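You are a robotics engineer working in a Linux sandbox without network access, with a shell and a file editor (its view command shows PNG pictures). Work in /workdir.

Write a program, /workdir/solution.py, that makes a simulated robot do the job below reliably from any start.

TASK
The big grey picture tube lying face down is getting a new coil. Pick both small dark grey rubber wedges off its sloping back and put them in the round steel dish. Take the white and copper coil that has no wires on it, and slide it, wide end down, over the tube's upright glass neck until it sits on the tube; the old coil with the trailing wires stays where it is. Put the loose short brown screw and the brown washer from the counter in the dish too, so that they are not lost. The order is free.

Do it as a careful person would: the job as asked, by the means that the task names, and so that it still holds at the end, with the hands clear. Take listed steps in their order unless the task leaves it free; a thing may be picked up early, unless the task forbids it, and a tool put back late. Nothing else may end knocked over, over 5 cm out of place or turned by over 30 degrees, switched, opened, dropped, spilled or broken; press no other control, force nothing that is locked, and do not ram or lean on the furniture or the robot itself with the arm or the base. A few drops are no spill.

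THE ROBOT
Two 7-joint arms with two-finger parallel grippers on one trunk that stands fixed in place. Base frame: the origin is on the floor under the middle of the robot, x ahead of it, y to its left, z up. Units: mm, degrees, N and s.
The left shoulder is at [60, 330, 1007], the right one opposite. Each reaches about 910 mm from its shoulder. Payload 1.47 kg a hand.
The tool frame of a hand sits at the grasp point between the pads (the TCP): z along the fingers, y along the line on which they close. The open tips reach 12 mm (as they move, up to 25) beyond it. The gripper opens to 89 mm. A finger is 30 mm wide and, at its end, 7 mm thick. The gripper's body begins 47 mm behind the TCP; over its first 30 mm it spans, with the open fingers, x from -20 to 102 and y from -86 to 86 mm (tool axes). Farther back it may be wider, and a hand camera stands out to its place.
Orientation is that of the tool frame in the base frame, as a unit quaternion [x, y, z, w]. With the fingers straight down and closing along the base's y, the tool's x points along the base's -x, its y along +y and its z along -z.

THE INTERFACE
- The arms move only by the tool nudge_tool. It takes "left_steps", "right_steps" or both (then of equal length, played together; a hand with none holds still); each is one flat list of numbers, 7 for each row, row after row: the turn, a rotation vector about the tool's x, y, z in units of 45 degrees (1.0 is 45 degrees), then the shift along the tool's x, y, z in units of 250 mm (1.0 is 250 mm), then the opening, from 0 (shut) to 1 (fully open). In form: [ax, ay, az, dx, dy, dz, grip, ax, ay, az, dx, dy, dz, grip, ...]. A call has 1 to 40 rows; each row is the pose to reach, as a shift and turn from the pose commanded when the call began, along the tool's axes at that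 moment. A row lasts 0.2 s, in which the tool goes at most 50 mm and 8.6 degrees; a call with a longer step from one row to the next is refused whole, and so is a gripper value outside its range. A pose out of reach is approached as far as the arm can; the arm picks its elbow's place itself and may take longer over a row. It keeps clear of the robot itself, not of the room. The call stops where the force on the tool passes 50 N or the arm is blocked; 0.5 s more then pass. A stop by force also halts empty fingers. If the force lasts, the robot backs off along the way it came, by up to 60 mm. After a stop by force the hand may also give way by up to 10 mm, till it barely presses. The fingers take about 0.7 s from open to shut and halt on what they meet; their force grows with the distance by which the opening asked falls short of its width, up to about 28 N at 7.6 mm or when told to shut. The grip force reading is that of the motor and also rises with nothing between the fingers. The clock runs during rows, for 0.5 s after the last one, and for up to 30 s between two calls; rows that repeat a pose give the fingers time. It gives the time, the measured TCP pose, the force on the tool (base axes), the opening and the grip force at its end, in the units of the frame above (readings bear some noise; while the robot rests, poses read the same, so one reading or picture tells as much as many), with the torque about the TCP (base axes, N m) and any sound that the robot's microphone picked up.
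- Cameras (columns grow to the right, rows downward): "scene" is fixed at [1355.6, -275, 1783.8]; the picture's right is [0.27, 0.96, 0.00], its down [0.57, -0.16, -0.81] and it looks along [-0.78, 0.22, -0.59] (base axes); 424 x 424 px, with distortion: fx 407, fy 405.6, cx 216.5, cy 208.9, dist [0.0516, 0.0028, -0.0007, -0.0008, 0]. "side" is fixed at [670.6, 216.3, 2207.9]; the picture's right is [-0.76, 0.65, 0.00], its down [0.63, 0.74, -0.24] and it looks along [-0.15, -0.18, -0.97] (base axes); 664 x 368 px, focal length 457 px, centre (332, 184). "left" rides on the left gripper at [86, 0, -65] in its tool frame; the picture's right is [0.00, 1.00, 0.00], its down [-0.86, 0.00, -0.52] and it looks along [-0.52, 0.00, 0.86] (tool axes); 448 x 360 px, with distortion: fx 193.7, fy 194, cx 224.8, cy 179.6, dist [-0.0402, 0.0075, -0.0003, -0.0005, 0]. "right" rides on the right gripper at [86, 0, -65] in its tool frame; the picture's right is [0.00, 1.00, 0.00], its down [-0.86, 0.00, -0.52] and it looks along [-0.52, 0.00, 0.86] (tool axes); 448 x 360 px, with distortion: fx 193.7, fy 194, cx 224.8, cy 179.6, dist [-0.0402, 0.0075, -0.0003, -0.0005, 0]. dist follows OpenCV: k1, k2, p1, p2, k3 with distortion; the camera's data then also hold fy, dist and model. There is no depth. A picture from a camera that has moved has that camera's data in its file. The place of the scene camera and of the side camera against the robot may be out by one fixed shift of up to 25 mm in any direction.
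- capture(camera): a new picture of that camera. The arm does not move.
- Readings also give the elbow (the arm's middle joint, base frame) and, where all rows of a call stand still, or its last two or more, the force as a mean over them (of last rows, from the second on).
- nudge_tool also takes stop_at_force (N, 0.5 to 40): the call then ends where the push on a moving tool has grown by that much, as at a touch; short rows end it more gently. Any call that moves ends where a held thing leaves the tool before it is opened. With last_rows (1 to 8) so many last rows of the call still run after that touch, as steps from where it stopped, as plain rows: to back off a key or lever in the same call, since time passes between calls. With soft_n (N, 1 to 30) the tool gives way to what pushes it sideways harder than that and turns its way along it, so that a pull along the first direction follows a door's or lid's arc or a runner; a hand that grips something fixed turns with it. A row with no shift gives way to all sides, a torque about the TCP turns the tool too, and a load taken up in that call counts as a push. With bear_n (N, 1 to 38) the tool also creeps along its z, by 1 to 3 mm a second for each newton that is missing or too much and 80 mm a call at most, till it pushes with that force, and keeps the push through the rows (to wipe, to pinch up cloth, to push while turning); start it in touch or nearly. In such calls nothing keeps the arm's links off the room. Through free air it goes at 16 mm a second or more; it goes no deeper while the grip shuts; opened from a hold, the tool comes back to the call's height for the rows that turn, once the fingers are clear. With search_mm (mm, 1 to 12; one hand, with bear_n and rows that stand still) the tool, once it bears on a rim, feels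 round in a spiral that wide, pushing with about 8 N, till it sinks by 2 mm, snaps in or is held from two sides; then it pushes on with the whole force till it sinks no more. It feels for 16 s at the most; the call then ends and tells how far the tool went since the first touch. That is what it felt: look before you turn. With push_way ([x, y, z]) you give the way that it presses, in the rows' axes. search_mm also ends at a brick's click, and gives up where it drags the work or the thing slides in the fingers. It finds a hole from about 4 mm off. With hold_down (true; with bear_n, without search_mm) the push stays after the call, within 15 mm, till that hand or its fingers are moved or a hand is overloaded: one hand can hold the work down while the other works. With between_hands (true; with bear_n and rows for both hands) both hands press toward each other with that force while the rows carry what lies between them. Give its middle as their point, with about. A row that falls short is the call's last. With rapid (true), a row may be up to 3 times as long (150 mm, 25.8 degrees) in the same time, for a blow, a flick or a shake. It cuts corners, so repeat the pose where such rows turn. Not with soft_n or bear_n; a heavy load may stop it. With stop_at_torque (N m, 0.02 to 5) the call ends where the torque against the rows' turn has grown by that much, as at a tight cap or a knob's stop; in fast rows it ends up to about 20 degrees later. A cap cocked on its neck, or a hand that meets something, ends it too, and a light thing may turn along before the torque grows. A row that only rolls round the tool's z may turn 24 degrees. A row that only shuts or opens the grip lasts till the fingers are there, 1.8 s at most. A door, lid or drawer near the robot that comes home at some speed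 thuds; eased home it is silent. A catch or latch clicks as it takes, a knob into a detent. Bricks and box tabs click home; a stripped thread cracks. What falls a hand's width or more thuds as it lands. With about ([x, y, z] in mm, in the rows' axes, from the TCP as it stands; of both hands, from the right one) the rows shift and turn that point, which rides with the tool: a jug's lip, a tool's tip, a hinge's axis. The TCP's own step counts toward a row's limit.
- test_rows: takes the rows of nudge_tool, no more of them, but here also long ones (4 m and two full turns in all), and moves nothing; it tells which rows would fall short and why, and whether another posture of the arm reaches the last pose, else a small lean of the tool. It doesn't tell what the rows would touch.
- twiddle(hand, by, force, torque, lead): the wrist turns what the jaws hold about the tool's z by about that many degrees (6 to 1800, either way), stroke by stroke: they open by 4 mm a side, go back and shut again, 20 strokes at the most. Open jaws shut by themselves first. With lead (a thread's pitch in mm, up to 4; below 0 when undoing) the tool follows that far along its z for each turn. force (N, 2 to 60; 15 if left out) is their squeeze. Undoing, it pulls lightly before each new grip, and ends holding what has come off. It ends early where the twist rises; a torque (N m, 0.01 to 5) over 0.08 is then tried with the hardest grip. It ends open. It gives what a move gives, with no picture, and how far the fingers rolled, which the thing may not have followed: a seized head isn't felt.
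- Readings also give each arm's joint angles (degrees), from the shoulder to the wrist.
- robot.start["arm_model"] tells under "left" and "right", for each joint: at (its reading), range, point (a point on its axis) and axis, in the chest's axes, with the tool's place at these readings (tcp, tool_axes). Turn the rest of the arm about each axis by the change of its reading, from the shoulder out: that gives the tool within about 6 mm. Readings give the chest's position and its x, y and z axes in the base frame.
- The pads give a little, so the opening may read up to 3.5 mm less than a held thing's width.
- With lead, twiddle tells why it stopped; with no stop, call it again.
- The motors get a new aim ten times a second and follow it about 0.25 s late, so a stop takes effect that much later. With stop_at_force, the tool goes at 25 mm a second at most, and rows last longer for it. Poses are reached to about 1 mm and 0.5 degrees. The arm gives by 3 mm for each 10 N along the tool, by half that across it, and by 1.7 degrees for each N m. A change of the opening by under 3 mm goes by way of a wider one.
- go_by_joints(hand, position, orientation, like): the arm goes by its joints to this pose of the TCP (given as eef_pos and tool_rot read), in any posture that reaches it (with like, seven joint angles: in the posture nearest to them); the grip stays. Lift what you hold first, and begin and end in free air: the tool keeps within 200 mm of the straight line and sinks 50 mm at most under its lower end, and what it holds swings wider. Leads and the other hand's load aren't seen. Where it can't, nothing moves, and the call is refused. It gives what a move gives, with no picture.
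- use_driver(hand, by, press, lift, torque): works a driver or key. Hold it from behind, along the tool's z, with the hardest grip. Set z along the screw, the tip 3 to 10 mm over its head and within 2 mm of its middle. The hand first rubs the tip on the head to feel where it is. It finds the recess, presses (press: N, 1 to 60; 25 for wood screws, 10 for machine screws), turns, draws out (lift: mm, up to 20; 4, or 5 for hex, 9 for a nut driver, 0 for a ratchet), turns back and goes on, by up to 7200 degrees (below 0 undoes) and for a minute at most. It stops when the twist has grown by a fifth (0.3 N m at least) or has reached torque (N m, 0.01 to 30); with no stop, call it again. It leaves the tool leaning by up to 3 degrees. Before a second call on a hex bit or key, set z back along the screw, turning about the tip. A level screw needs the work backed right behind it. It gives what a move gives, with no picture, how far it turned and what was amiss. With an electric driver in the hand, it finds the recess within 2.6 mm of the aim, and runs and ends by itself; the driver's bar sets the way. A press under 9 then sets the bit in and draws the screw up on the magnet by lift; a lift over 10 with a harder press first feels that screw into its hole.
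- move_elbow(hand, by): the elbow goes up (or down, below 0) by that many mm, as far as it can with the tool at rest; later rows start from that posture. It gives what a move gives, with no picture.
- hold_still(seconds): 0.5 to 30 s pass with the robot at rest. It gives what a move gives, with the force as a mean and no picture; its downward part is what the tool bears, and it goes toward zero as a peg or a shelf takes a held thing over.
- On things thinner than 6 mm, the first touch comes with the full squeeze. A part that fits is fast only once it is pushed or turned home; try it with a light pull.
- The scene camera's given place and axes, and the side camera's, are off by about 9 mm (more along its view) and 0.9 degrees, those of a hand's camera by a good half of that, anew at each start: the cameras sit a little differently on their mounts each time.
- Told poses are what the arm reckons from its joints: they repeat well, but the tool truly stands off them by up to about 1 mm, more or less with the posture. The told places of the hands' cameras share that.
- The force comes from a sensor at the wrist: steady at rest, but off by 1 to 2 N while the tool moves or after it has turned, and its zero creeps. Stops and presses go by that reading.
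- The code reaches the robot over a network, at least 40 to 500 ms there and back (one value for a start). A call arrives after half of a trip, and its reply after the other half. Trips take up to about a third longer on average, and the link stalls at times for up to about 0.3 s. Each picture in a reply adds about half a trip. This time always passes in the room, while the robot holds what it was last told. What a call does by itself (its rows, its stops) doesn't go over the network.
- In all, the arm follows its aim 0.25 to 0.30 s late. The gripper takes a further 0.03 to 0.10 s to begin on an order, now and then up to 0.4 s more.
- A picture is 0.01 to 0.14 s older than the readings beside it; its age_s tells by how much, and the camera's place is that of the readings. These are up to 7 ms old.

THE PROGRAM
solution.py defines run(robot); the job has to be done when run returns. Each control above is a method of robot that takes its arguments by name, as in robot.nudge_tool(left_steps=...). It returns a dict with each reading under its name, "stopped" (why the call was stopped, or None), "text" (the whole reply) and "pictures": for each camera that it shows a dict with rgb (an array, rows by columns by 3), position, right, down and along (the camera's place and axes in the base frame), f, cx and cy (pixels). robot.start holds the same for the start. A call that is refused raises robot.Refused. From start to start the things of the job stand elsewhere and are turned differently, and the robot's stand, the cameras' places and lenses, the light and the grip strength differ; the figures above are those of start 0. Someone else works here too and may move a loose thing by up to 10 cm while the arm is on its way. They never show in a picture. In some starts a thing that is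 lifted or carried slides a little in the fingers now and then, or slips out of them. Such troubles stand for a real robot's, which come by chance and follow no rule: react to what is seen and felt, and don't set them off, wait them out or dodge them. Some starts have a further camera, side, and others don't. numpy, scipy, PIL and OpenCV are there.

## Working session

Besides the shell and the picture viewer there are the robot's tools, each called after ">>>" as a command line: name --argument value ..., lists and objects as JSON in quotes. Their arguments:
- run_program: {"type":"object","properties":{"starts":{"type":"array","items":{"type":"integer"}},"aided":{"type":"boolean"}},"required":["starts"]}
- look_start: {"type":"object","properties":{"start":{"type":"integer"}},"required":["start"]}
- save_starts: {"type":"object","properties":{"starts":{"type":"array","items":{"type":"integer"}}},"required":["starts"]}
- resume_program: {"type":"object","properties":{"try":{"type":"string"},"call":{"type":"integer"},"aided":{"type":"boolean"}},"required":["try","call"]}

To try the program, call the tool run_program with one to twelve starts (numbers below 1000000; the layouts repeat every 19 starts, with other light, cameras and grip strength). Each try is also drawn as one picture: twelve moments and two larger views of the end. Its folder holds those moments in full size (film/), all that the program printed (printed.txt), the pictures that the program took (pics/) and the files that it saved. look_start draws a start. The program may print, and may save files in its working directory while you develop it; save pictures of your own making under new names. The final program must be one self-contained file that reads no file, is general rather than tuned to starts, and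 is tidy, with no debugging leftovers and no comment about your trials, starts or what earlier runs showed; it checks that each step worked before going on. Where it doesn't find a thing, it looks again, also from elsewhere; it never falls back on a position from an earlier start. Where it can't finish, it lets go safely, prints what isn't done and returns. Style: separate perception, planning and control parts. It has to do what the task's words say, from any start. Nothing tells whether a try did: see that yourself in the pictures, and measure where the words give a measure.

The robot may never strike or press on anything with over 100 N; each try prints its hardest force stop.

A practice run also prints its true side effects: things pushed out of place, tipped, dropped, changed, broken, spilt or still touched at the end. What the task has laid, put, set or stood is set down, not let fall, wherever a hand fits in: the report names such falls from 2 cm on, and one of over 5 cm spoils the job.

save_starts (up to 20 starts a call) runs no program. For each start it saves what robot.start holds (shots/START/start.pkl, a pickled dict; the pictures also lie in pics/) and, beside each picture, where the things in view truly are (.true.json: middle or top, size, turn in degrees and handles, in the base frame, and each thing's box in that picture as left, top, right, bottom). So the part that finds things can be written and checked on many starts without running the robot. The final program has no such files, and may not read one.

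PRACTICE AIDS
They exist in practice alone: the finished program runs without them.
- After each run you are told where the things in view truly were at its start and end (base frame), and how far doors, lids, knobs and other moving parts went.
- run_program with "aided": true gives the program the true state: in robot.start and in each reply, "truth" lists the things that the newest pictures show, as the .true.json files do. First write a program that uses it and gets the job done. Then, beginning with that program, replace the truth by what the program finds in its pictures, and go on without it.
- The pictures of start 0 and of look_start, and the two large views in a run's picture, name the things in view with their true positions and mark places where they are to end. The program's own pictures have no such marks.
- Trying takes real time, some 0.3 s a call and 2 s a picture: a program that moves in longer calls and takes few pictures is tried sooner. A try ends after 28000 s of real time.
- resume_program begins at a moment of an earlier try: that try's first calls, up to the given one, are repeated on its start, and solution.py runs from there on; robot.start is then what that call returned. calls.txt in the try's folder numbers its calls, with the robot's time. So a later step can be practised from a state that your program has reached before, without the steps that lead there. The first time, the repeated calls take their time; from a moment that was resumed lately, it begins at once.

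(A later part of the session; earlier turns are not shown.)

```bash
cd /workdir && cat src/d_things.py
```

```text
DISH_GRID = Grid.around((0, 0), 66, 1.0)  # about the dish's middle


@dataclass
class Thing:
    kind: str             # "brass" (the screw or the washer), "wedge" or "coil"
    foot: np.ndarray      # the middle of its underside
    azimuth: float = 0.0  # of a wedge, from the thick end to the thin one
    slope: float = 0.0    # of a wedge, upward in that direction
    score: float = 0.0


@dataclass
class Scene:
    """What stands where on the counter; rasters are on grid and count from the counter up."""
    grid: Grid
    counter: float
    neck: np.ndarray = None   # its tip
    tube: np.ndarray = None   # raster of the tube's back
    clutter: np.ndarray = None  # raster of what is no part of the job
    extent: np.ndarray = None  # mask of the counter
    dish: np.ndarray = None   # the middle of its foot
    things: list = field(default_factory=list)  # loose things of the job outside the dish
    stored: dict = field(default_factory=lambda: {kind: [] for kind in AREA_SEEN})  # the area of each thing in the dish
    contents: dict = field(default_factory=dict)  # where they lie, as masks on DISH_GRID
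    drops: list = field(default_factory=list)  # kind and place of each thing that left a hand
    fitted: list = field(default_factory=list)  # the coil, once it sits on the tube

    def ground(self, grid):
        """The height of the tube's back or of the counter under each cell of a grid."""
        cells = ((grid.xy - self.grid.low) / self.grid.cell).astype(np.float32)
        return self.counter + cv2.remap(self.tube, cells[..., 1], cells[..., 0], cv2.INTER_LINEAR)

    def is_open(self, place):
        """Whether a small thing at this place would lie in the open: in no dish, coil or clutter."""
        cell = self.grid.index(place)
        return (self.extent[cell] and self.clutter[cell] < 30 and apart(place, self.dish) > DISH_RADIUS + 5
                and all(apart(place, coil.foot) > COIL_RADIUS - 3 for coil in self.of_kind("coil") + self.fitted))

    def of_kind(self, kind):
        return [thing for thing in self.things if thing.kind == kind]


def find_tube(views, grid, counter):
    """The tip of the neck and the raster of the tube's back, or None."""
    light, _, yellow = mosaic(views, grid.points(counter + 50.0)).transpose(2, 0, 1)
    dark = ((light < -0.3) & (yellow < -0.1)).astype(np.uint8)
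    dark = cv2.morphologyEx(dark, cv2.MORPH_CLOSE, disc(18 / grid.cell))
    dark = cv2.morphologyEx(dark, cv2.MORPH_OPEN, disc(90 / grid.cell))
    for cells in blobs(dark, grid)[:2]:
        middle, size, angle = cv2.minAreaRect(cells.astype(np.float32))
        tip, _ = fit_round(views, NECK_TIP, at_height(middle, counter + NECK_HEIGHT), 45, 7.5, 1.0)
        tip, score = fit_round(views, NECK_TIP, tip, 4, 6, 0.5)
        if score > 0.55:
            along = np.abs((grid.xy - tip[:2]) @ heading(angle + 90 * (size[1] > size[0]))[:2])
            across = np.sqrt(np.maximum(grid.distance_from(tip) ** 2 - along ** 2, 0.0))
            back = np.interp(grid.distance_from(tip), *TUBE_PROFILE)
            back = np.minimum(back, np.interp(across, (140, 200), (NECK_HEIGHT, 85)))
            inside = (along < TUBE_SIZE[0] / 2) & (across < TUBE_SIZE[1] / 2)
            return at_height(tip, (tip[2] + counter + NECK_HEIGHT) / 2), np.float32(back * inside)
    return None


def find_coil(views, scene, near, reach):
    """The upright coil on the counter: a collar's ring, over copper where the sides are in view."""
    grid, z = Grid.around(near, reach + COIL_RADIUS, 2.0), scene.counter + COIL_TOP
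    allowed = (grid.distance_from(near) < reach) & (scene.ground(grid) == scene.counter)
    if len(views) > 1:
        light, red, _ = mosaic(views, grid.points(scene.counter + 30.0)).transpose(2, 0, 1)
        allowed &= blur((red > 0.2) & (light < -0.2), 35 / grid.cell) > 0.02
    top, _ = peak(match_round(views, COLLAR, grid, z) * allowed, grid)
    top, score = fit_round(views, COLLAR, at_height(top, z), 4, 0, 0.7)
    trace("coil", top, score)
    return [Thing("coil", at_height(top, scene.counter), score=score)] if score > 0.42 and allowed.any() else []


def find_fitted_coil(views, scene):
    """The coil, if its collar rings the neck at the depth at which it sits on the tube."""
    top, score = fit_round(views, COLLAR, scene.neck - SEATED_DEPTH * UP, 6, 6, 0.8)
    trace("fitted", top - scene.neck, score)
    return [Thing("coil", top - COIL_TOP * UP, score=score)] if score > 0.3 else []


def find_dish(views, scene, near, reach):
    """The middle of the dish's foot, or None."""
    grid = Grid.around(near, reach + DISH_RADIUS + 10, 2.5)
    allowed = (grid.distance_from(near) < reach) & (scene.ground(grid) == scene.counter)
    for coil in scene.of_kind("coil"):
        allowed &= grid.distance_from(coil.foot) > COIL_RADIUS + 40
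    scores = (match_round(views, DISH_RIM_EDGE, grid, scene.counter + DISH_RIM, 0.65) +
              match_round(views, DISH_FLOOR_EDGE, grid, scene.counter + DISH_FLOOR - 2, 0.65))
    middle, score = peak(scores * allowed, grid)
    trace("dish", middle, score)
    return at_height(middle, scene.counter) if score > 0.33 else None


def dark_spots(views, scene, near, reach):
    """Small dark things that lie by themselves on the counter, plainest first.

    Gives each one's foot, length, width and azimuth, and whether it is brown.
    """
    grid = Grid.around(near, reach + 45, 1.5)
    tones = np.nan_to_num(mosaic(views, grid.points(scene.counter + 3.0)))
    light, red, yellow = tones.transpose(2, 0, 1)
    blue = blur(light - yellow, 1.0)
    around = cv2.morphologyEx(blue, cv2.MORPH_CLOSE, disc(18 / grid.cell))
    dark = ndimage.binary_fill_holes(around - blue > 0.5).astype(np.uint8)
    counter = (light > -0.9) & (np.abs(red) < 0.1) & (np.abs(yellow) < 0.25)
    spots = []
    for cells in blobs(cv2.morphologyEx(dark, cv2.MORPH_OPEN, disc(3)), grid):
        middle, (_, size, angle) = cells.mean(0), cv2.minAreaRect(cells.astype(np.float32))
        if not (170 < len(cells) * grid.cell ** 2 < 1400 and apart(middle, near) < reach
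                and scene.is_open(middle) and scene.tube[scene.grid.index(middle)] == 0):
            continue
        distance, edge = grid.distance_from(middle), max(max(size) / 2 + 6, 22)
        inside, outside = distance < 9, (distance > edge) & (distance < edge + 10)
        brown = np.mean((yellow + red)[inside]) - np.median((yellow + red)[outside])
        trace("spot", middle, len(cells) * grid.cell ** 2, np.array(size), brown, counter[outside].mean())
        spots.append((counter[outside].mean(), at_height(middle, scene.counter), max(size), min(size),
                      angle + 90 * (size[1] > size[0]), brown > 0.2))
    return [spot[1:] for spot in sorted(spots, key=lambda spot: -spot[0]) if spot[0] > 0.5]


def find_brass(views, scene, near, reach):
    """The screw and the washer: small, dark and brown."""
    return [Thing("brass", foot) for foot, length, _, _, brown in dark_spots(views, scene, near, reach)
            if brown and length < 40]


def wedge_kernels(azimuth, cell):
    """Templates about the middle of a wedge's pale band: the band's edges, and the outline."""
    way = np.exp(1j * np.radians(azimuth))
    at = offsets(WEDGE_LENGTH, cell) / way
    along, across = at.real, np.abs(at.imag)

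    def line(distance, span):
        weights = np.exp(-0.5 * (distance / max(0.7 * cell, 1.0)) ** 2) * span
        return weights / weights.sum()

    within, beyond = across < 8, (across > 13) & (across < 22)
    band = sum(sense * (line(along + 3.5 * sense, within) - 0.7 * line(along + 3.5 * sense, beyond))
               for sense in (-1, 1)) * way / 2
    thick_end = -WEDGE_BAND - WEDGE_LENGTH / 2
    sides = line(across - WEDGE_WIDTH / 2, (along > thick_end) & (along < 6))
    return band, (0.3 * line(along - thick_end, within) - 0.7 * sides) * way ** 2


def match_wedge(views, grid, z, azimuths):
    """For each cell, how well a wedge's band would lie there, and at which azimuth."""
    signed, either, _ = edge_field(views, grid, z)
    scores = []
    for azimuth in azimuths:
        band, outline = wedge_kernels(azimuth, grid.cell)
        scores.append(np.sqrt(np.maximum(correlate(signed, band), 0) *
                              np.maximum(correlate(either, outline), 0)))
    return np.max(scores, axis=0), np.asarray(azimuths)[np.argmax(scores, axis=0)]


def has_wedge_colours(tones, grid, band, azimuth, on_tube):
    """A wedge's band is paler and yellower than its body, which is plain and darker than the counter."""
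    at = (grid.xy - band) @ [1, 1j] / np.exp(1j * np.radians(azimuth))
    on_band = tones[(np.abs(at.real) < 2.5) & (np.abs(at.imag) < 7)]
    on_body = tones[(np.abs(at.real + 16) < 8) & (np.abs(at.imag) < 6)]
    paler, _, yellower = on_band.mean(0) - on_body.mean(0)
    return (paler > 0.2 and yellower > 0.04 and on_body[:, 0].std() < 0.12
            and (on_tube or on_body[:, 0].mean() < -0.4))


def fit_wedge(views, scene, band, azimuth):
    """A wedge's place and direction, given roughly where its band lies."""
    grid, fits = Grid.around(band, WEDGE_LENGTH + 6, 1.0), []
    ground = scene.ground(grid)
    for rise in (-5.0, -2.5, 0.0, 2.5, 5.0) if len(views) > 1 else (0.0,):
        scores, azimuths = match_wedge(views, grid, ground + WEDGE_BAND_HEIGHT + rise,
                                       azimuth + np.arange(-12.0, 13.0, 3.0))
        place, score = peak(scores * (grid.distance_from(band) < 7), grid)
        fits.append((score - 0.004 * abs(rise), azimuths[grid.index(place)], place))
    score, azimuth, band = max(fits, key=lambda fit: fit[0])
    way = heading(azimuth)[:2]
    middle = band - WEDGE_BAND * way
    low, level, high = (ground[grid.index(middle + k * way)] for k in (-15, 0, 15))
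    trace("wedge", middle, azimuth, score)
    return Thing("wedge", at_height(middle, level), wrapped(azimuth),
                 float(np.degrees(np.arctan2(high - low, 30.0))), score)


def find_wedges(views, scene, near, reach):
    """Wedges on the tube's back or on the counter, best first."""
    grid = Grid.around(near, reach + WEDGE_LENGTH, 1.7)
    z = scene.ground(grid) + WEDGE_BAND_HEIGHT
    scores, azimuths = match_wedge(views, grid, z, np.arange(0.0, 360.0, 12.0))
    scores *= grid.distance_from(near) < reach
    tones, found = mosaic(views, grid.points(z)), []
    for _ in range(40):
        band, score = peak(scores, grid)
        if score < 0.22:
            break
        azimuth = azimuths[grid.index(band)]
        on_tube = scene.tube[scene.grid.index(band)] > 0
        is_wedge = scene.is_open(band) and has_wedge_colours(tones, grid, band, azimuth, on_tube)
        if is_wedge:
            found.append(fit_wedge(views, scene, band, azimuth))
        scores[grid.distance_from(band) < (WEDGE_WIDTH if is_wedge else 8)] = 0.0
    found = sorted((wedge for wedge in found if wedge.score > 0.38), key=lambda wedge: -wedge.score)
    return found + [wedge for wedge in find_tumbled_wedges(views, scene, near, reach)
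                    if all(apart(wedge.foot, other.foot) > 25 for other in found)]


def find_tumbled_wedges(views, scene, near, reach):
    """Wedges that show no band: dark bars of a wedge's size, close to where one was dropped."""
    places = [place for kind, place in scene.drops if kind == "wedge"]
    return [Thing("wedge", foot, azimuth) for foot, length, width, azimuth, brown
            in (dark_spots(views, scene, near, reach) if places else [])
            if not brown and 32 < length < 54 and width < 30
            and min(apart(foot, place) for place in places) < 250]


FINDERS = {"wedge": find_wedges, "brass": find_brass, "coil": find_coil}


def dish_contents(view, dish):
    """Masks of the rubber and of the brass in the dish: what departs from its smooth floor."""
    tones, seen = view.sample(DISH_GRID.points(DISH_FLOOR + 2.0) + dish)
    tones, (x, y) = blur(tones, 1.2), DISH_GRID.xy.transpose(2, 0, 1) / 54.0
    floor = seen & (np.hypot(x, y) < 1.0)
    basis = np.dstack([x ** i * y ** j for i in range(4) for j in range(4 - i)])
    bare = floor & (tones[..., 0] > cv2.morphologyEx(tones[..., 0], cv2.MORPH_CLOSE, disc(16)) - 0.1)
    for _ in range(5):
        smooth = basis @ np.linalg.lstsq(basis[bare], tones[bare], rcond=None)[0]
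        lighter, redder, yellower = (tones - smooth).transpose(2, 0, 1)
        departure = np.maximum(-lighter, 1.3 * np.abs(yellower))
        bare = floor & (cv2.dilate(np.uint8(departure > 0.12), disc(2)) == 0)

    def solid(mask):
        mask = cv2.morphologyEx(np.uint8(mask & floor), cv2.MORPH_OPEN, disc(1))
        mask = ndimage.binary_fill_holes(cv2.morphologyEx(mask, cv2.MORPH_CLOSE, disc(3)))
        return cv2.morphologyEx(np.uint8(mask), cv2.MORPH_OPEN, disc(6))

    brass = solid(yellower + redder > 0.18)
    rubber = cv2.morphologyEx(np.uint8(departure > 0.17), cv2.MORPH_CLOSE, disc(4)) > 0
    return {"wedge": solid(rubber & (cv2.dilate(brass, disc(4)) == 0)) > 0, "brass": brass > 0}


def edge_heights(views, grid, counter):
    """For each cell, the height at which the views' edges agree best, and how well they do."""
    levels, agreement = np.arange(0.0, 250.0, 5.0), []
    for level in levels:
        steps, weights = map(np.array, zip(*(steps_seen(view, grid, counter + level) for view in views)))
        steps, count = steps * (weights > 0), (weights > 0).sum(0)
        pairs = np.abs(steps.sum(0)) ** 2 - (np.abs(steps) ** 2).sum(0)
        agreement.append(blur(pairs / np.maximum(count * (count - 1), 6), 2.0))
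    return levels[np.argmax(agreement, axis=0)], np.max(agreement, axis=0)


def covered_cells(views, grid, counter):
    """Where hardly a view shows the plain counter; joints and scratches are too thin to count."""
    plain, count = 0, 0
    for view in views:
        tones, seen = view.sample(grid.points(counter))
        light, red, yellow = blur(tones, 1.0).transpose(2, 0, 1)
        smooth = blur(np.abs(steps_seen(view, grid, counter)[0]), 2.0) < 0.4
        plain += seen & smooth & (light > -0.6) & (np.abs(red) < 0.06) & (np.abs(yellow) < 0.1)
        count += seen
    return plain < 0.3 * count


def map_counter(views, scene):
    """Fill in how far the counter goes and how high the clutter on it stands."""
    grid = scene.grid
    height, agreement = edge_heights(views, grid, scene.counter)
    known = scene.tube > 0
    for foot in [scene.dish] + [coil.foot for coil in scene.of_kind("coil")]:
        known |= grid.distance_from(foot) < DISH_RADIUS
    sure = [cells for cells in blobs(agreement > 0.33, grid) if len(cells) > 120]
    cells = np.int32((np.concatenate(sure + [grid.xy[known]]) - grid.low)[:, ::-1] / grid.cell)
    scene.extent = cv2.fillConvexPoly(np.zeros(grid.shape, np.uint8), cv2.convexHull(cells), 1) > 0
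    covered = covered_cells(views, grid, scene.counter) & scene.extent
    covered &= ndimage.distance_transform_edt(~known) * grid.cell > 35
    covered = cv2.morphologyEx(np.uint8(covered), cv2.MORPH_OPEN, disc(24 / grid.cell))
    height = cv2.medianBlur(np.uint8(height * (agreement > 0.24) * covered), 5)
    height = cv2.dilate(height, disc(12 / grid.cell)) * covered
    labels, _ = ndimage.label(height)
    scene.clutter = np.float32(height * (np.bincount(labels.ravel())[labels] * grid.cell ** 2 > 900))
```

```bash
cd /workdir && cat src/e_plan.py
```

```text
# ======================================================================================
# Planning
# ======================================================================================

SHOULDERS = {"left": np.array([60.0, 330.0, 1007.0]), "right": np.array([60.0, -330.0, 1007.0])}
UPPER_ARM, FOREARM, WRIST_BACK, WRIST_ASIDE = 298.0, 351.0, 247.0, 76.0
GRASP_OPENING = {"brass": 46.0, "wedge": 42.0, "coil": 73.0}
RELEASE_GAP = {"brass": 9.0, "wedge": 9.0, "coil": 18.0}
CARRY_GAP = {"brass": 12.0, "wedge": 18.0, "coil": 20.0}


def other_hand(hand):
    return HANDS[1 - HANDS.index(hand)]


def within_reach(place):
    return min(apart(place, shoulder) for shoulder in SHOULDERS.values()) < 880


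def balls(x, y, z, radius):
    """Spheres (x, y, z, radius) that fill a box, rounding off its edges."""
    lines = [np.linspace(low + radius, high - radius, int(np.ceil((high - low) / radius / 1.3)) - 1)
             if high - low > 2.7 * radius else [(low + high) / 2] for low, high in (x, y, z)]
    return np.array([(*centre, radius) for centre in itertools.product(*lines)])


HAND_BALLS = np.vstack([balls((-38, 42), (-53, 53), (-150, -47), 22),
                        balls((-68, -30), (-22, 22), (-122, -73), 13),
                        balls((40, 102), (-22, 22), (-130, -60), 14),
                        [(0, 0, -z, 48) for z in (175, 210, 247)]])
NO_LOAD = np.zeros((0, 4))


def finger_balls(opening):
    half, tip = opening / 2, tip_reach(opening)
    one = np.vstack([balls((-15, 15), (half, half + 8), (tip - 16, tip), 4),
                     balls((-15, 15), (half, half + 14), (tip - 42, tip - 12), 7),
                     balls((-16, 16), (half + 2, half + 36), (-66, tip - 40), 13)])
    return np.vstack([one, one * [1, -1, 1, 1]])


def arm_balls(hand, pose):
    """Spheres for wrist and forearm with the elbow up, and how much reach the arm has to spare."""
    shoulder, along = SHOULDERS[hand], pose.R[:, 2]
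    flange = pose.p - WRIST_BACK * along
    outward = heading(azimuth_of(flange - shoulder))
    aside = unit(outward - (outward @ along) * along)
    wrist = flange - WRIST_ASIDE * aside
    span, line = np.linalg.norm(wrist - shoulder), unit(wrist - shoulder)
    foot = (span ** 2 + UPPER_ARM ** 2 - FOREARM ** 2) / (2 * span)
    rise = np.sqrt(max(UPPER_ARM ** 2 - foot ** 2, 0.0))
    elbow = shoulder + foot * line + rise * unit(UP - line[2] * line)
    centres = [*np.linspace(wrist, elbow, 7), *(wrist + k * np.cross(along, aside) for k in (-50, 50))]
    return np.column_stack([centres, np.full(len(centres), 55.0)]), UPPER_ARM + FOREARM - span


class Obstacles:
    """Distances to everything on the counter, but for one thing that is to be taken."""

    LEVELS = np.arange(0.0, NECK_HEIGHT + 7.0, 7.0)

    def __init__(self, scene, without=None):
        self.grid, self.counter = scene.grid, scene.counter
        heights = np.maximum(scene.tube, scene.clutter)
        solids = [(scene.dish, (0, 60, 62, 75, 76), (DISH_FLOOR, DISH_FLOOR, DISH_RIM, DISH_RIM, 0))]
        for thing in scene.things + scene.fitted:
            if thing is not without:
                solids.append((thing.foot, *self._outline(thing, thing.foot[2] - scene.counter)))
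        for middle, radii, tops in solids:
            heights = np.maximum(heights, np.interp(self.grid.distance_from(middle), radii, tops))
        cells = [cv2.distanceTransform(np.uint8(heights < level - 3.5), cv2.DIST_L2, 5) for level in self.LEVELS]
        self.aside = self.grid.cell * np.minimum(np.dstack(cells), 1000.0)
        self.inland = self.grid.cell * ndimage.distance_transform_edt(scene.extent)

    @staticmethod
    def _outline(thing, foot):
        if thing.kind == "coil":
            tops = foot + np.array([COIL_TOP, COIL_TOP, 95, 30, 20])
            return (0, 25, 57, 70, COIL_RADIUS, COIL_RADIUS + 1), (*tops, 0)
        radius = WEDGE_LENGTH / 2 if thing.kind == "wedge" else 13.0
        return (radius, radius + 1), (foot + 20, 0)

    def gap(self, spheres, over=-np.inf):
        """The least distance from any of some spheres to an obstacle that stands over a height."""
        above = np.maximum(spheres[:, 2:3] - self.counter - self.LEVELS, 0.0)
        distances = np.hypot(self.aside[self.grid.index(spheres)], above)
        distances = distances[:, self.counter + self.LEVELS > over].min(1, initial=1000.0)
        return float(np.min(distances - spheres[:, 3]))

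    def room(self, hand, pose, fingers, load=NO_LOAD, touching=False):
        """The gaps that the fingers (with their load) and the rest of the arm have, and spare reach.

        Fingers that are touching down need no gap from what they stand on.
        """
        arm, spare = arm_balls(hand, pose)
        R = pose.R

        def placed(spheres):
            return np.column_stack([pose.p + spheres[:, :3] @ R.T, spheres[:, 3]])

        fingers = placed(np.vstack([fingers, load]))
        return (self.gap(fingers, fingers[:, 2].min() + 8.0 if touching else -np.inf),
                self.gap(np.vstack([placed(HAND_BALLS), arm])), spare)


@dataclass(frozen=True)
class Approach:
    """A way to bring a hand down on something: from far by near, then along way into contact."""
    hand: str
    contact: Pose
    way: np.ndarray
    opening: float
    cost: float = 0.0
    stand_off: float = 36.0

    def shifted(self, by):
        return replace(self, contact=self.contact.shifted(by))

    @property
    def near(self):
        return self.contact.shifted(-self.stand_off * self.way)

    @property
    def far(self):
        return self.near.shifted(-90.0 * self.contact.R[:, 2])


@dataclass(frozen=True)
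class Hold:
    """A thing in a hand."""
    hand: str
    kind: str
    foot: np.ndarray  # the middle of its underside, in the tool frame
    tilt: float       # the tool's tilt at which it is level
    turned: float     # its azimuth less the tool's
    width: float

    @classmethod
    def of(cls, hand, thing, pose, width):
        turned = wrapped(thing.azimuth - pose.azimuth)
        return cls(hand, thing.kind, (thing.foot - pose.p) @ pose.R,
                   pose.tilt - thing.slope * np.cos(np.radians(turned)), turned, width)

    def balls(self):
        """Spheres for the thing, in the tool frame."""
        level = np.array({
            "brass": [(0, 0, 12, 13)],
            "wedge": [(*(along * heading(self.turned) + 9 * UP), 10) for along in (-14, 0, 14)],
            "coil": [(*(60 * heading(a) + 21 * UP), 23) for a in range(0, 360, 30)] + [(0, 0, 60, 58)],
        }[self.kind])
        return np.column_stack([self.foot + level[:, :3] @ tool_axes(0.0, self.tilt), level[:, 3]])


def cheapest(approaches, obstacles):
    """The approach that is in reach and clear at the least cost, tight spots counted in; or None."""
    best = None
    for approach in sorted(approaches, key=lambda a: a.cost):
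        if best and approach.cost >= best.cost:
            break
        fingers, risk = finger_balls(approach.opening), 0.0
        for pose in (approach.contact, approach.near, approach.far):
            finger_gap, arm_gap, spare = obstacles.room(approach.hand, pose, fingers,
                                                        touching=pose is approach.contact)
            ease = min(finger_gap / 6.0, arm_gap / 20.0, (spare - 4.0) / 25.0, 1.0)
            risk = max(risk, 4.0 * (1 - ease) ** 2 if ease > 0.1 else np.inf)
            if np.isinf(risk):
                break
        if approach.cost + risk < (best.cost if best else np.inf):
            best = replace(approach, cost=approach.cost + risk)
    return best


def azimuths_for(hand, place, widest, step):
    """Azimuths round the arm's own direction to a place, each with a cost for its twist."""
    toward = azimuth_of(place - SHOULDERS[hand])
    return [(toward + twist, 0.6 * (twist / widest) ** 2)
            for twist in np.arange(-widest, widest + 1, step) if abs(toward + twist) < 175]


def grasps(hand, thing):
    """The ways to put a hand's open fingers either side of a thing, down on what lies under them."""
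    opening = GRASP_OPENING[thing.kind]

    def approach(azimuth, tilt, corner, cost, way=None):
        pose = Pose(corner, azimuth, tilt)
        pose = pose.shifted(-pose.R @ (-15.0, 0.0, tip_reach(opening)))
        return Approach(hand, pose, pose.R[:, 2] if way is None else way, opening, cost)

    if thing.kind == "coil":
        return [approach(azimuth, tilt, thing.foot + COIL_BOARD * UP + 1.5 * heading(azimuth),
                         cost + abs(tilt - 60) / 8, -UP)
                for azimuth, cost in azimuths_for(hand, thing.foot, 36, 12) for tilt in (55, 60, 65)]
    if thing.kind == "brass":
        return [approach(azimuth, tilt, thing.foot - behind * heading(azimuth), cost + tilt / 12)
                for azimuth, cost in azimuths_for(hand, thing.foot, 135, 15)
                for tilt, behind in ((0, 15), (6, 10), (12, 5), (20, 3), (30, 2))]
    found, toward = [], azimuth_of(thing.foot - SHOULDERS[hand])
    for sense, behind in ((1, 13.0), (-1, 8.0)):
        azimuth, slope = wrapped(thing.azimuth + 90 * (1 - sense)), sense * thing.slope
        corner = thing.foot - behind * (heading(azimuth) + np.tan(np.radians(slope)) * UP)
        found += [approach(azimuth, slope + lean, corner,
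                           abs(lean - 20) / 20 + abs(azimuth - toward) / 90 + (sense < 0))
                  for lean in (0, 10, 20, 28, 36, 42) if abs(azimuth - toward) < 135]
    return found


def plan_lifts(thing, pose, scene):
    """Routes that lift a gripped thing, to be tried in turn until it comes loose.

    Small things go up to over the dish's rim. Wedges stick to the tube, and are peeled off by
    tipping them about one end.
    """
    rise = 25.0 if thing.kind == "coil" else max(scene.counter + DISH_RIM + 12 - thing.foot[2], 25.0)
    lifted = pose.shifted(rise * UP)
    if thing.kind != "wedge" or scene.tube[scene.grid.index(thing.foot)] == 0:
        return [[lifted]] * 2
    to_end = WEDGE_LENGTH / 2 * (heading(thing.azimuth) + np.tan(np.radians(thing.slope)) * UP)
    to_end *= np.sign(to_end @ heading(pose.azimuth))
    return [[pose.tipped(thing.foot - np.sign(angle) * to_end, angle).shifted(6.0 * UP), lifted]
            for angle in (12.0, -12.0, 20.0)]


def set_downs(hold, spot, widest=36, step=12):
    """The ways to set a held thing down with its foot on a spot."""
    leans = {"coil": (0,), "brass": (0, -12, 12, 24), "wedge": (0, -10, -20, 10, 20)}[hold.kind]
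    opening, found = hold.width + RELEASE_GAP[hold.kind], []
    for (azimuth, cost), lean in itertools.product(azimuths_for(hold.hand, spot, widest, step), leans):
        pose = Pose(spot, azimuth, hold.tilt + lean)
        pose = pose.shifted(-pose.R @ hold.foot)
        pose = pose.shifted(max(spot[2] + tip_drop(opening, pose.tilt) - pose.p[2], 0.0) * UP)
        found.append(Approach(hold.hand, pose, -UP, opening, cost + abs(lean) / 20,
                              25.0 if hold.kind == "coil" else 40.0))
    return found


def plan_storing(hold, scene, obstacles):
    """Set a thing on the dish's floor: off the middle, to leave room, and beside what lies there."""
    taken = np.any([DISH_GRID.distance_from((0, 0)) > 64, *scene.contents.values()], axis=0)
    free, found = ndimage.distance_transform_edt(~taken), []
    along = (-12, 0, 12) if hold.kind == "wedge" else (-3, 3)
    for offset in [r * heading(a) for r in (16, 26) for a in range(0, 360, 30)] + [np.zeros(3)]:
        for approach in set_downs(hold, scene.dish + offset + DISH_FLOOR * UP, 60, 30):
            pose, half = approach.contact, approach.opening / 2 + 7
            tips = np.array([(x, y, tip_reach(approach.opening))
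                             for x in (-15, 0, 15) for y in (-half, half)]) @ pose.R.T + pose.p - scene.dish
            if np.hypot(tips[:, 0], tips[:, 1]).max() > DISH_ROOM:
                continue
            own = offset + np.outer(along, heading(pose.azimuth + hold.turned))
            gap = min(free[DISH_GRID.index(own)].min() - 10, free[DISH_GRID.index(tips)].min(), 6.0)
            cost = approach.cost + (6.0 - gap) / 4 - np.linalg.norm(offset) / 26
            found.append(replace(approach, cost=cost))
    return cheapest(found, obstacles)


def plan_dish_view(scene, turned):
    """An approach from whose far pose an empty hand sees into the dish, turned by about an angle."""
    spot = scene.dish + 40.0 * UP
    views = [Approach(hand, Pose(spot, azimuth + turned, tilt), -UP, 30.0, cost + tilt / 20, 48.0)
             for hand in HANDS for azimuth, cost in azimuths_for(hand, spot, 45, 15) for tilt in (0, 20)]
    return cheapest(views, Obstacles(scene))


def plan_seating(hold, scene, obstacles):
    """Bring the coil over the neck; its contact pose has the coil's foot just over the neck's tip."""
    over = [replace(approach, stand_off=0.0) for approach in set_downs(hold, scene.neck + 22 * UP)]
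    return cheapest(over, obstacles)


def plan_standing(hold, scene, obstacles, taker, near):
    """Set a thing on a free spot of the counter, near a place, from which a given hand can take it."""
    grid, radius = scene.grid, COIL_RADIUS if hold.kind == "coil" else 45.0
    free = np.minimum(obstacles.aside[..., 1], obstacles.inland)
    reach = np.maximum(*(grid.distance_from(SHOULDERS[hand]) for hand in (hold.hand, taker)))
    costs = (np.maximum(radius + 35 - free, 0) / 20 + np.maximum(reach, 550) / 200
             + grid.distance_from(near) / 600)
    costs, best = np.where(free > radius + 8, costs, np.inf), None
    for _ in range(40):
        cell = np.unravel_index(np.argmin(costs), costs.shape)
        if np.isinf(costs[cell]) or (best and costs[cell] > best.cost):
            break
        spot = at_height(grid.place(cell), scene.counter)
        put = cheapest(set_downs(hold, spot), obstacles)
        take = put and cheapest(grasps(taker, Thing(hold.kind, spot, put.contact.azimuth + hold.turned)),
                                obstacles)
        if take and (best is None or put.cost + take.cost + costs[cell] < best.cost):
            best = replace(put, cost=put.cost + take.cost + costs[cell])
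        costs[grid.distance_from(spot) < 25] = np.inf
    return best


def plan_delivery(hold, scene, obstacles):
    return (plan_seating if hold.kind == "coil" else plan_storing)(hold, scene, obstacles)


def plan_taking(thing, scene, tried=()):
    """The best grasp, by a hand that can also deliver the thing if there is one; or None.

    Grasps like those that were tried in vain count as dearer.
    """
    obstacles, options = Obstacles(scene, thing), []
    for hand in HANDS:
        fresh = [replace(grasp, cost=grasp.cost + sum(
            0.7 for old in tried if old.hand == hand and old.contact.steps_to(grasp.contact, 60, 8) < 1))
            for grasp in grasps(hand, thing)]
        grasp = cheapest(fresh, obstacles)
        if grasp:
            hold = Hold.of(hand, thing, grasp.contact, GRASP_OPENING[thing.kind] - 19)
            delivery = plan_delivery(hold, scene, obstacles)
            options.append((grasp.cost + (delivery.cost if delivery else 20.0), grasp))
    return min(options, key=lambda option: option[0])[1] if options else None


def plan_route(hand, start, goal, obstacles, opening):
    """The shortest clear way of an empty hand among straight, arched and drawn-in ones; or None."""
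    fingers = finger_balls(opening)

    def ease(pose):
        finger_gap, arm_gap, spare = obstacles.room(hand, pose, fingers)
        return np.array([min(finger_gap, arm_gap), spare])

    def via(share, rise, draw, turned):
        p = start.toward(goal, share).p
        p = at_height(p, max(start.p[2], goal.p[2]) + rise) - draw * heading(azimuth_of(p - SHOULDERS[hand]))
        return replace(start.toward(goal, turned), p=p)

    routes = [[]]
    for rise, draw in itertools.product((-100, 0, 50, 100, 170), (0, 70, 150, 250)):
        routes += [[via(share, rise, draw, share)] for share in (0.0, 0.3, 0.5, 0.7, 1.0)]
        routes += [[via(a, rise, draw, 0.0), via(b, rise, draw, 1.0)] for a, b in ((0, 1), (0.2, 0.8))]
    routes = [[start, *vias, goal] for vias in routes
              if all(pose.p[2] >= min(start.p[2], goal.p[2]) for pose in vias)]
    routes.sort(key=length_of)
    ends = ease(start), ease(goal)
    for wanted in ((45.0, 20.0), (25.0, 8.0), (10.0, 4.0)):
        def passable(pose):
            least = [end - 2.0 + 0.25 * np.linalg.norm(pose.p - at.p) * np.array([1.0, 0.0])
                     for end, at in zip(ends, (start, goal))]
            return np.all(ease(pose) >= np.min([wanted, *least], axis=0))

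        for route in routes:
            if all(passable(pose) for pose in spaced(route, 20, 6)):
                return route[1:]
    return None


def length_of(route):
    return np.linalg.norm(np.diff([pose.p for pose in route], axis=0), axis=1).sum()


def plan_carry(hold, start, goal, obstacles):
    """A short way that keeps a load low over what lies under it, and over the counter; or None."""
    fingers, load = finger_balls(hold.width), hold.balls()

    def ease(pose):
        return np.array(obstacles.room(hold.hand, pose, fingers, load))

    wanted = CARRY_GAP[hold.kind], np.clip(min(ease(start)[1], ease(goal)[1]) - 1.0, 12.0, 30.0)

    def lowest_clear(pose):
        low, high = min(start.p[2], goal.p[2]) - 4.0, obstacles.counter + 560.0
        while high - low > 4.0:
            middle = (low + high) / 2
            clear = np.all(ease(replace(pose, p=at_height(pose.p, middle)))[:2] >= wanted)
            low, high = (low, middle) if clear else (middle, high)
        return high

    shares = np.linspace(0, 1, 2 + int(start.steps_to(goal, 15, 6)))
    span, aside = apart(start.p, goal.p), heading(azimuth_of(goal.p - start.p) + 90)
    best, least = None, np.inf
    for bend in (0.0, 0.15, -0.15, 0.3, -0.3):
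        track = [start.toward(goal, s).shifted(4 * s * (1 - s) * bend * span * aside) for s in shares]
        z = np.array([lowest_clear(pose) for pose in track])
        z = np.max(z - 3.0 * span * np.abs(shares[:, None] - shares), axis=1)
        z = np.minimum(np.maximum.accumulate(np.maximum(z, start.p[2] * (shares == 0))),
                       np.maximum.accumulate(np.maximum(z, goal.p[2] * (shares == 1))[::-1])[::-1])
        route = [start, *(replace(pose, p=at_height(pose.p, h)) for pose, h in zip(track, z)), goal]
        places = np.array([pose.p for pose in track])
        cost = length_of(route) + 10 * np.maximum(40 - obstacles.inland[obstacles.grid.index(places)], 0).mean()
        if cost < least and all(ease(pose)[2] > 3.0 for pose in route):
            best, least = route[1:], cost
    return best
```

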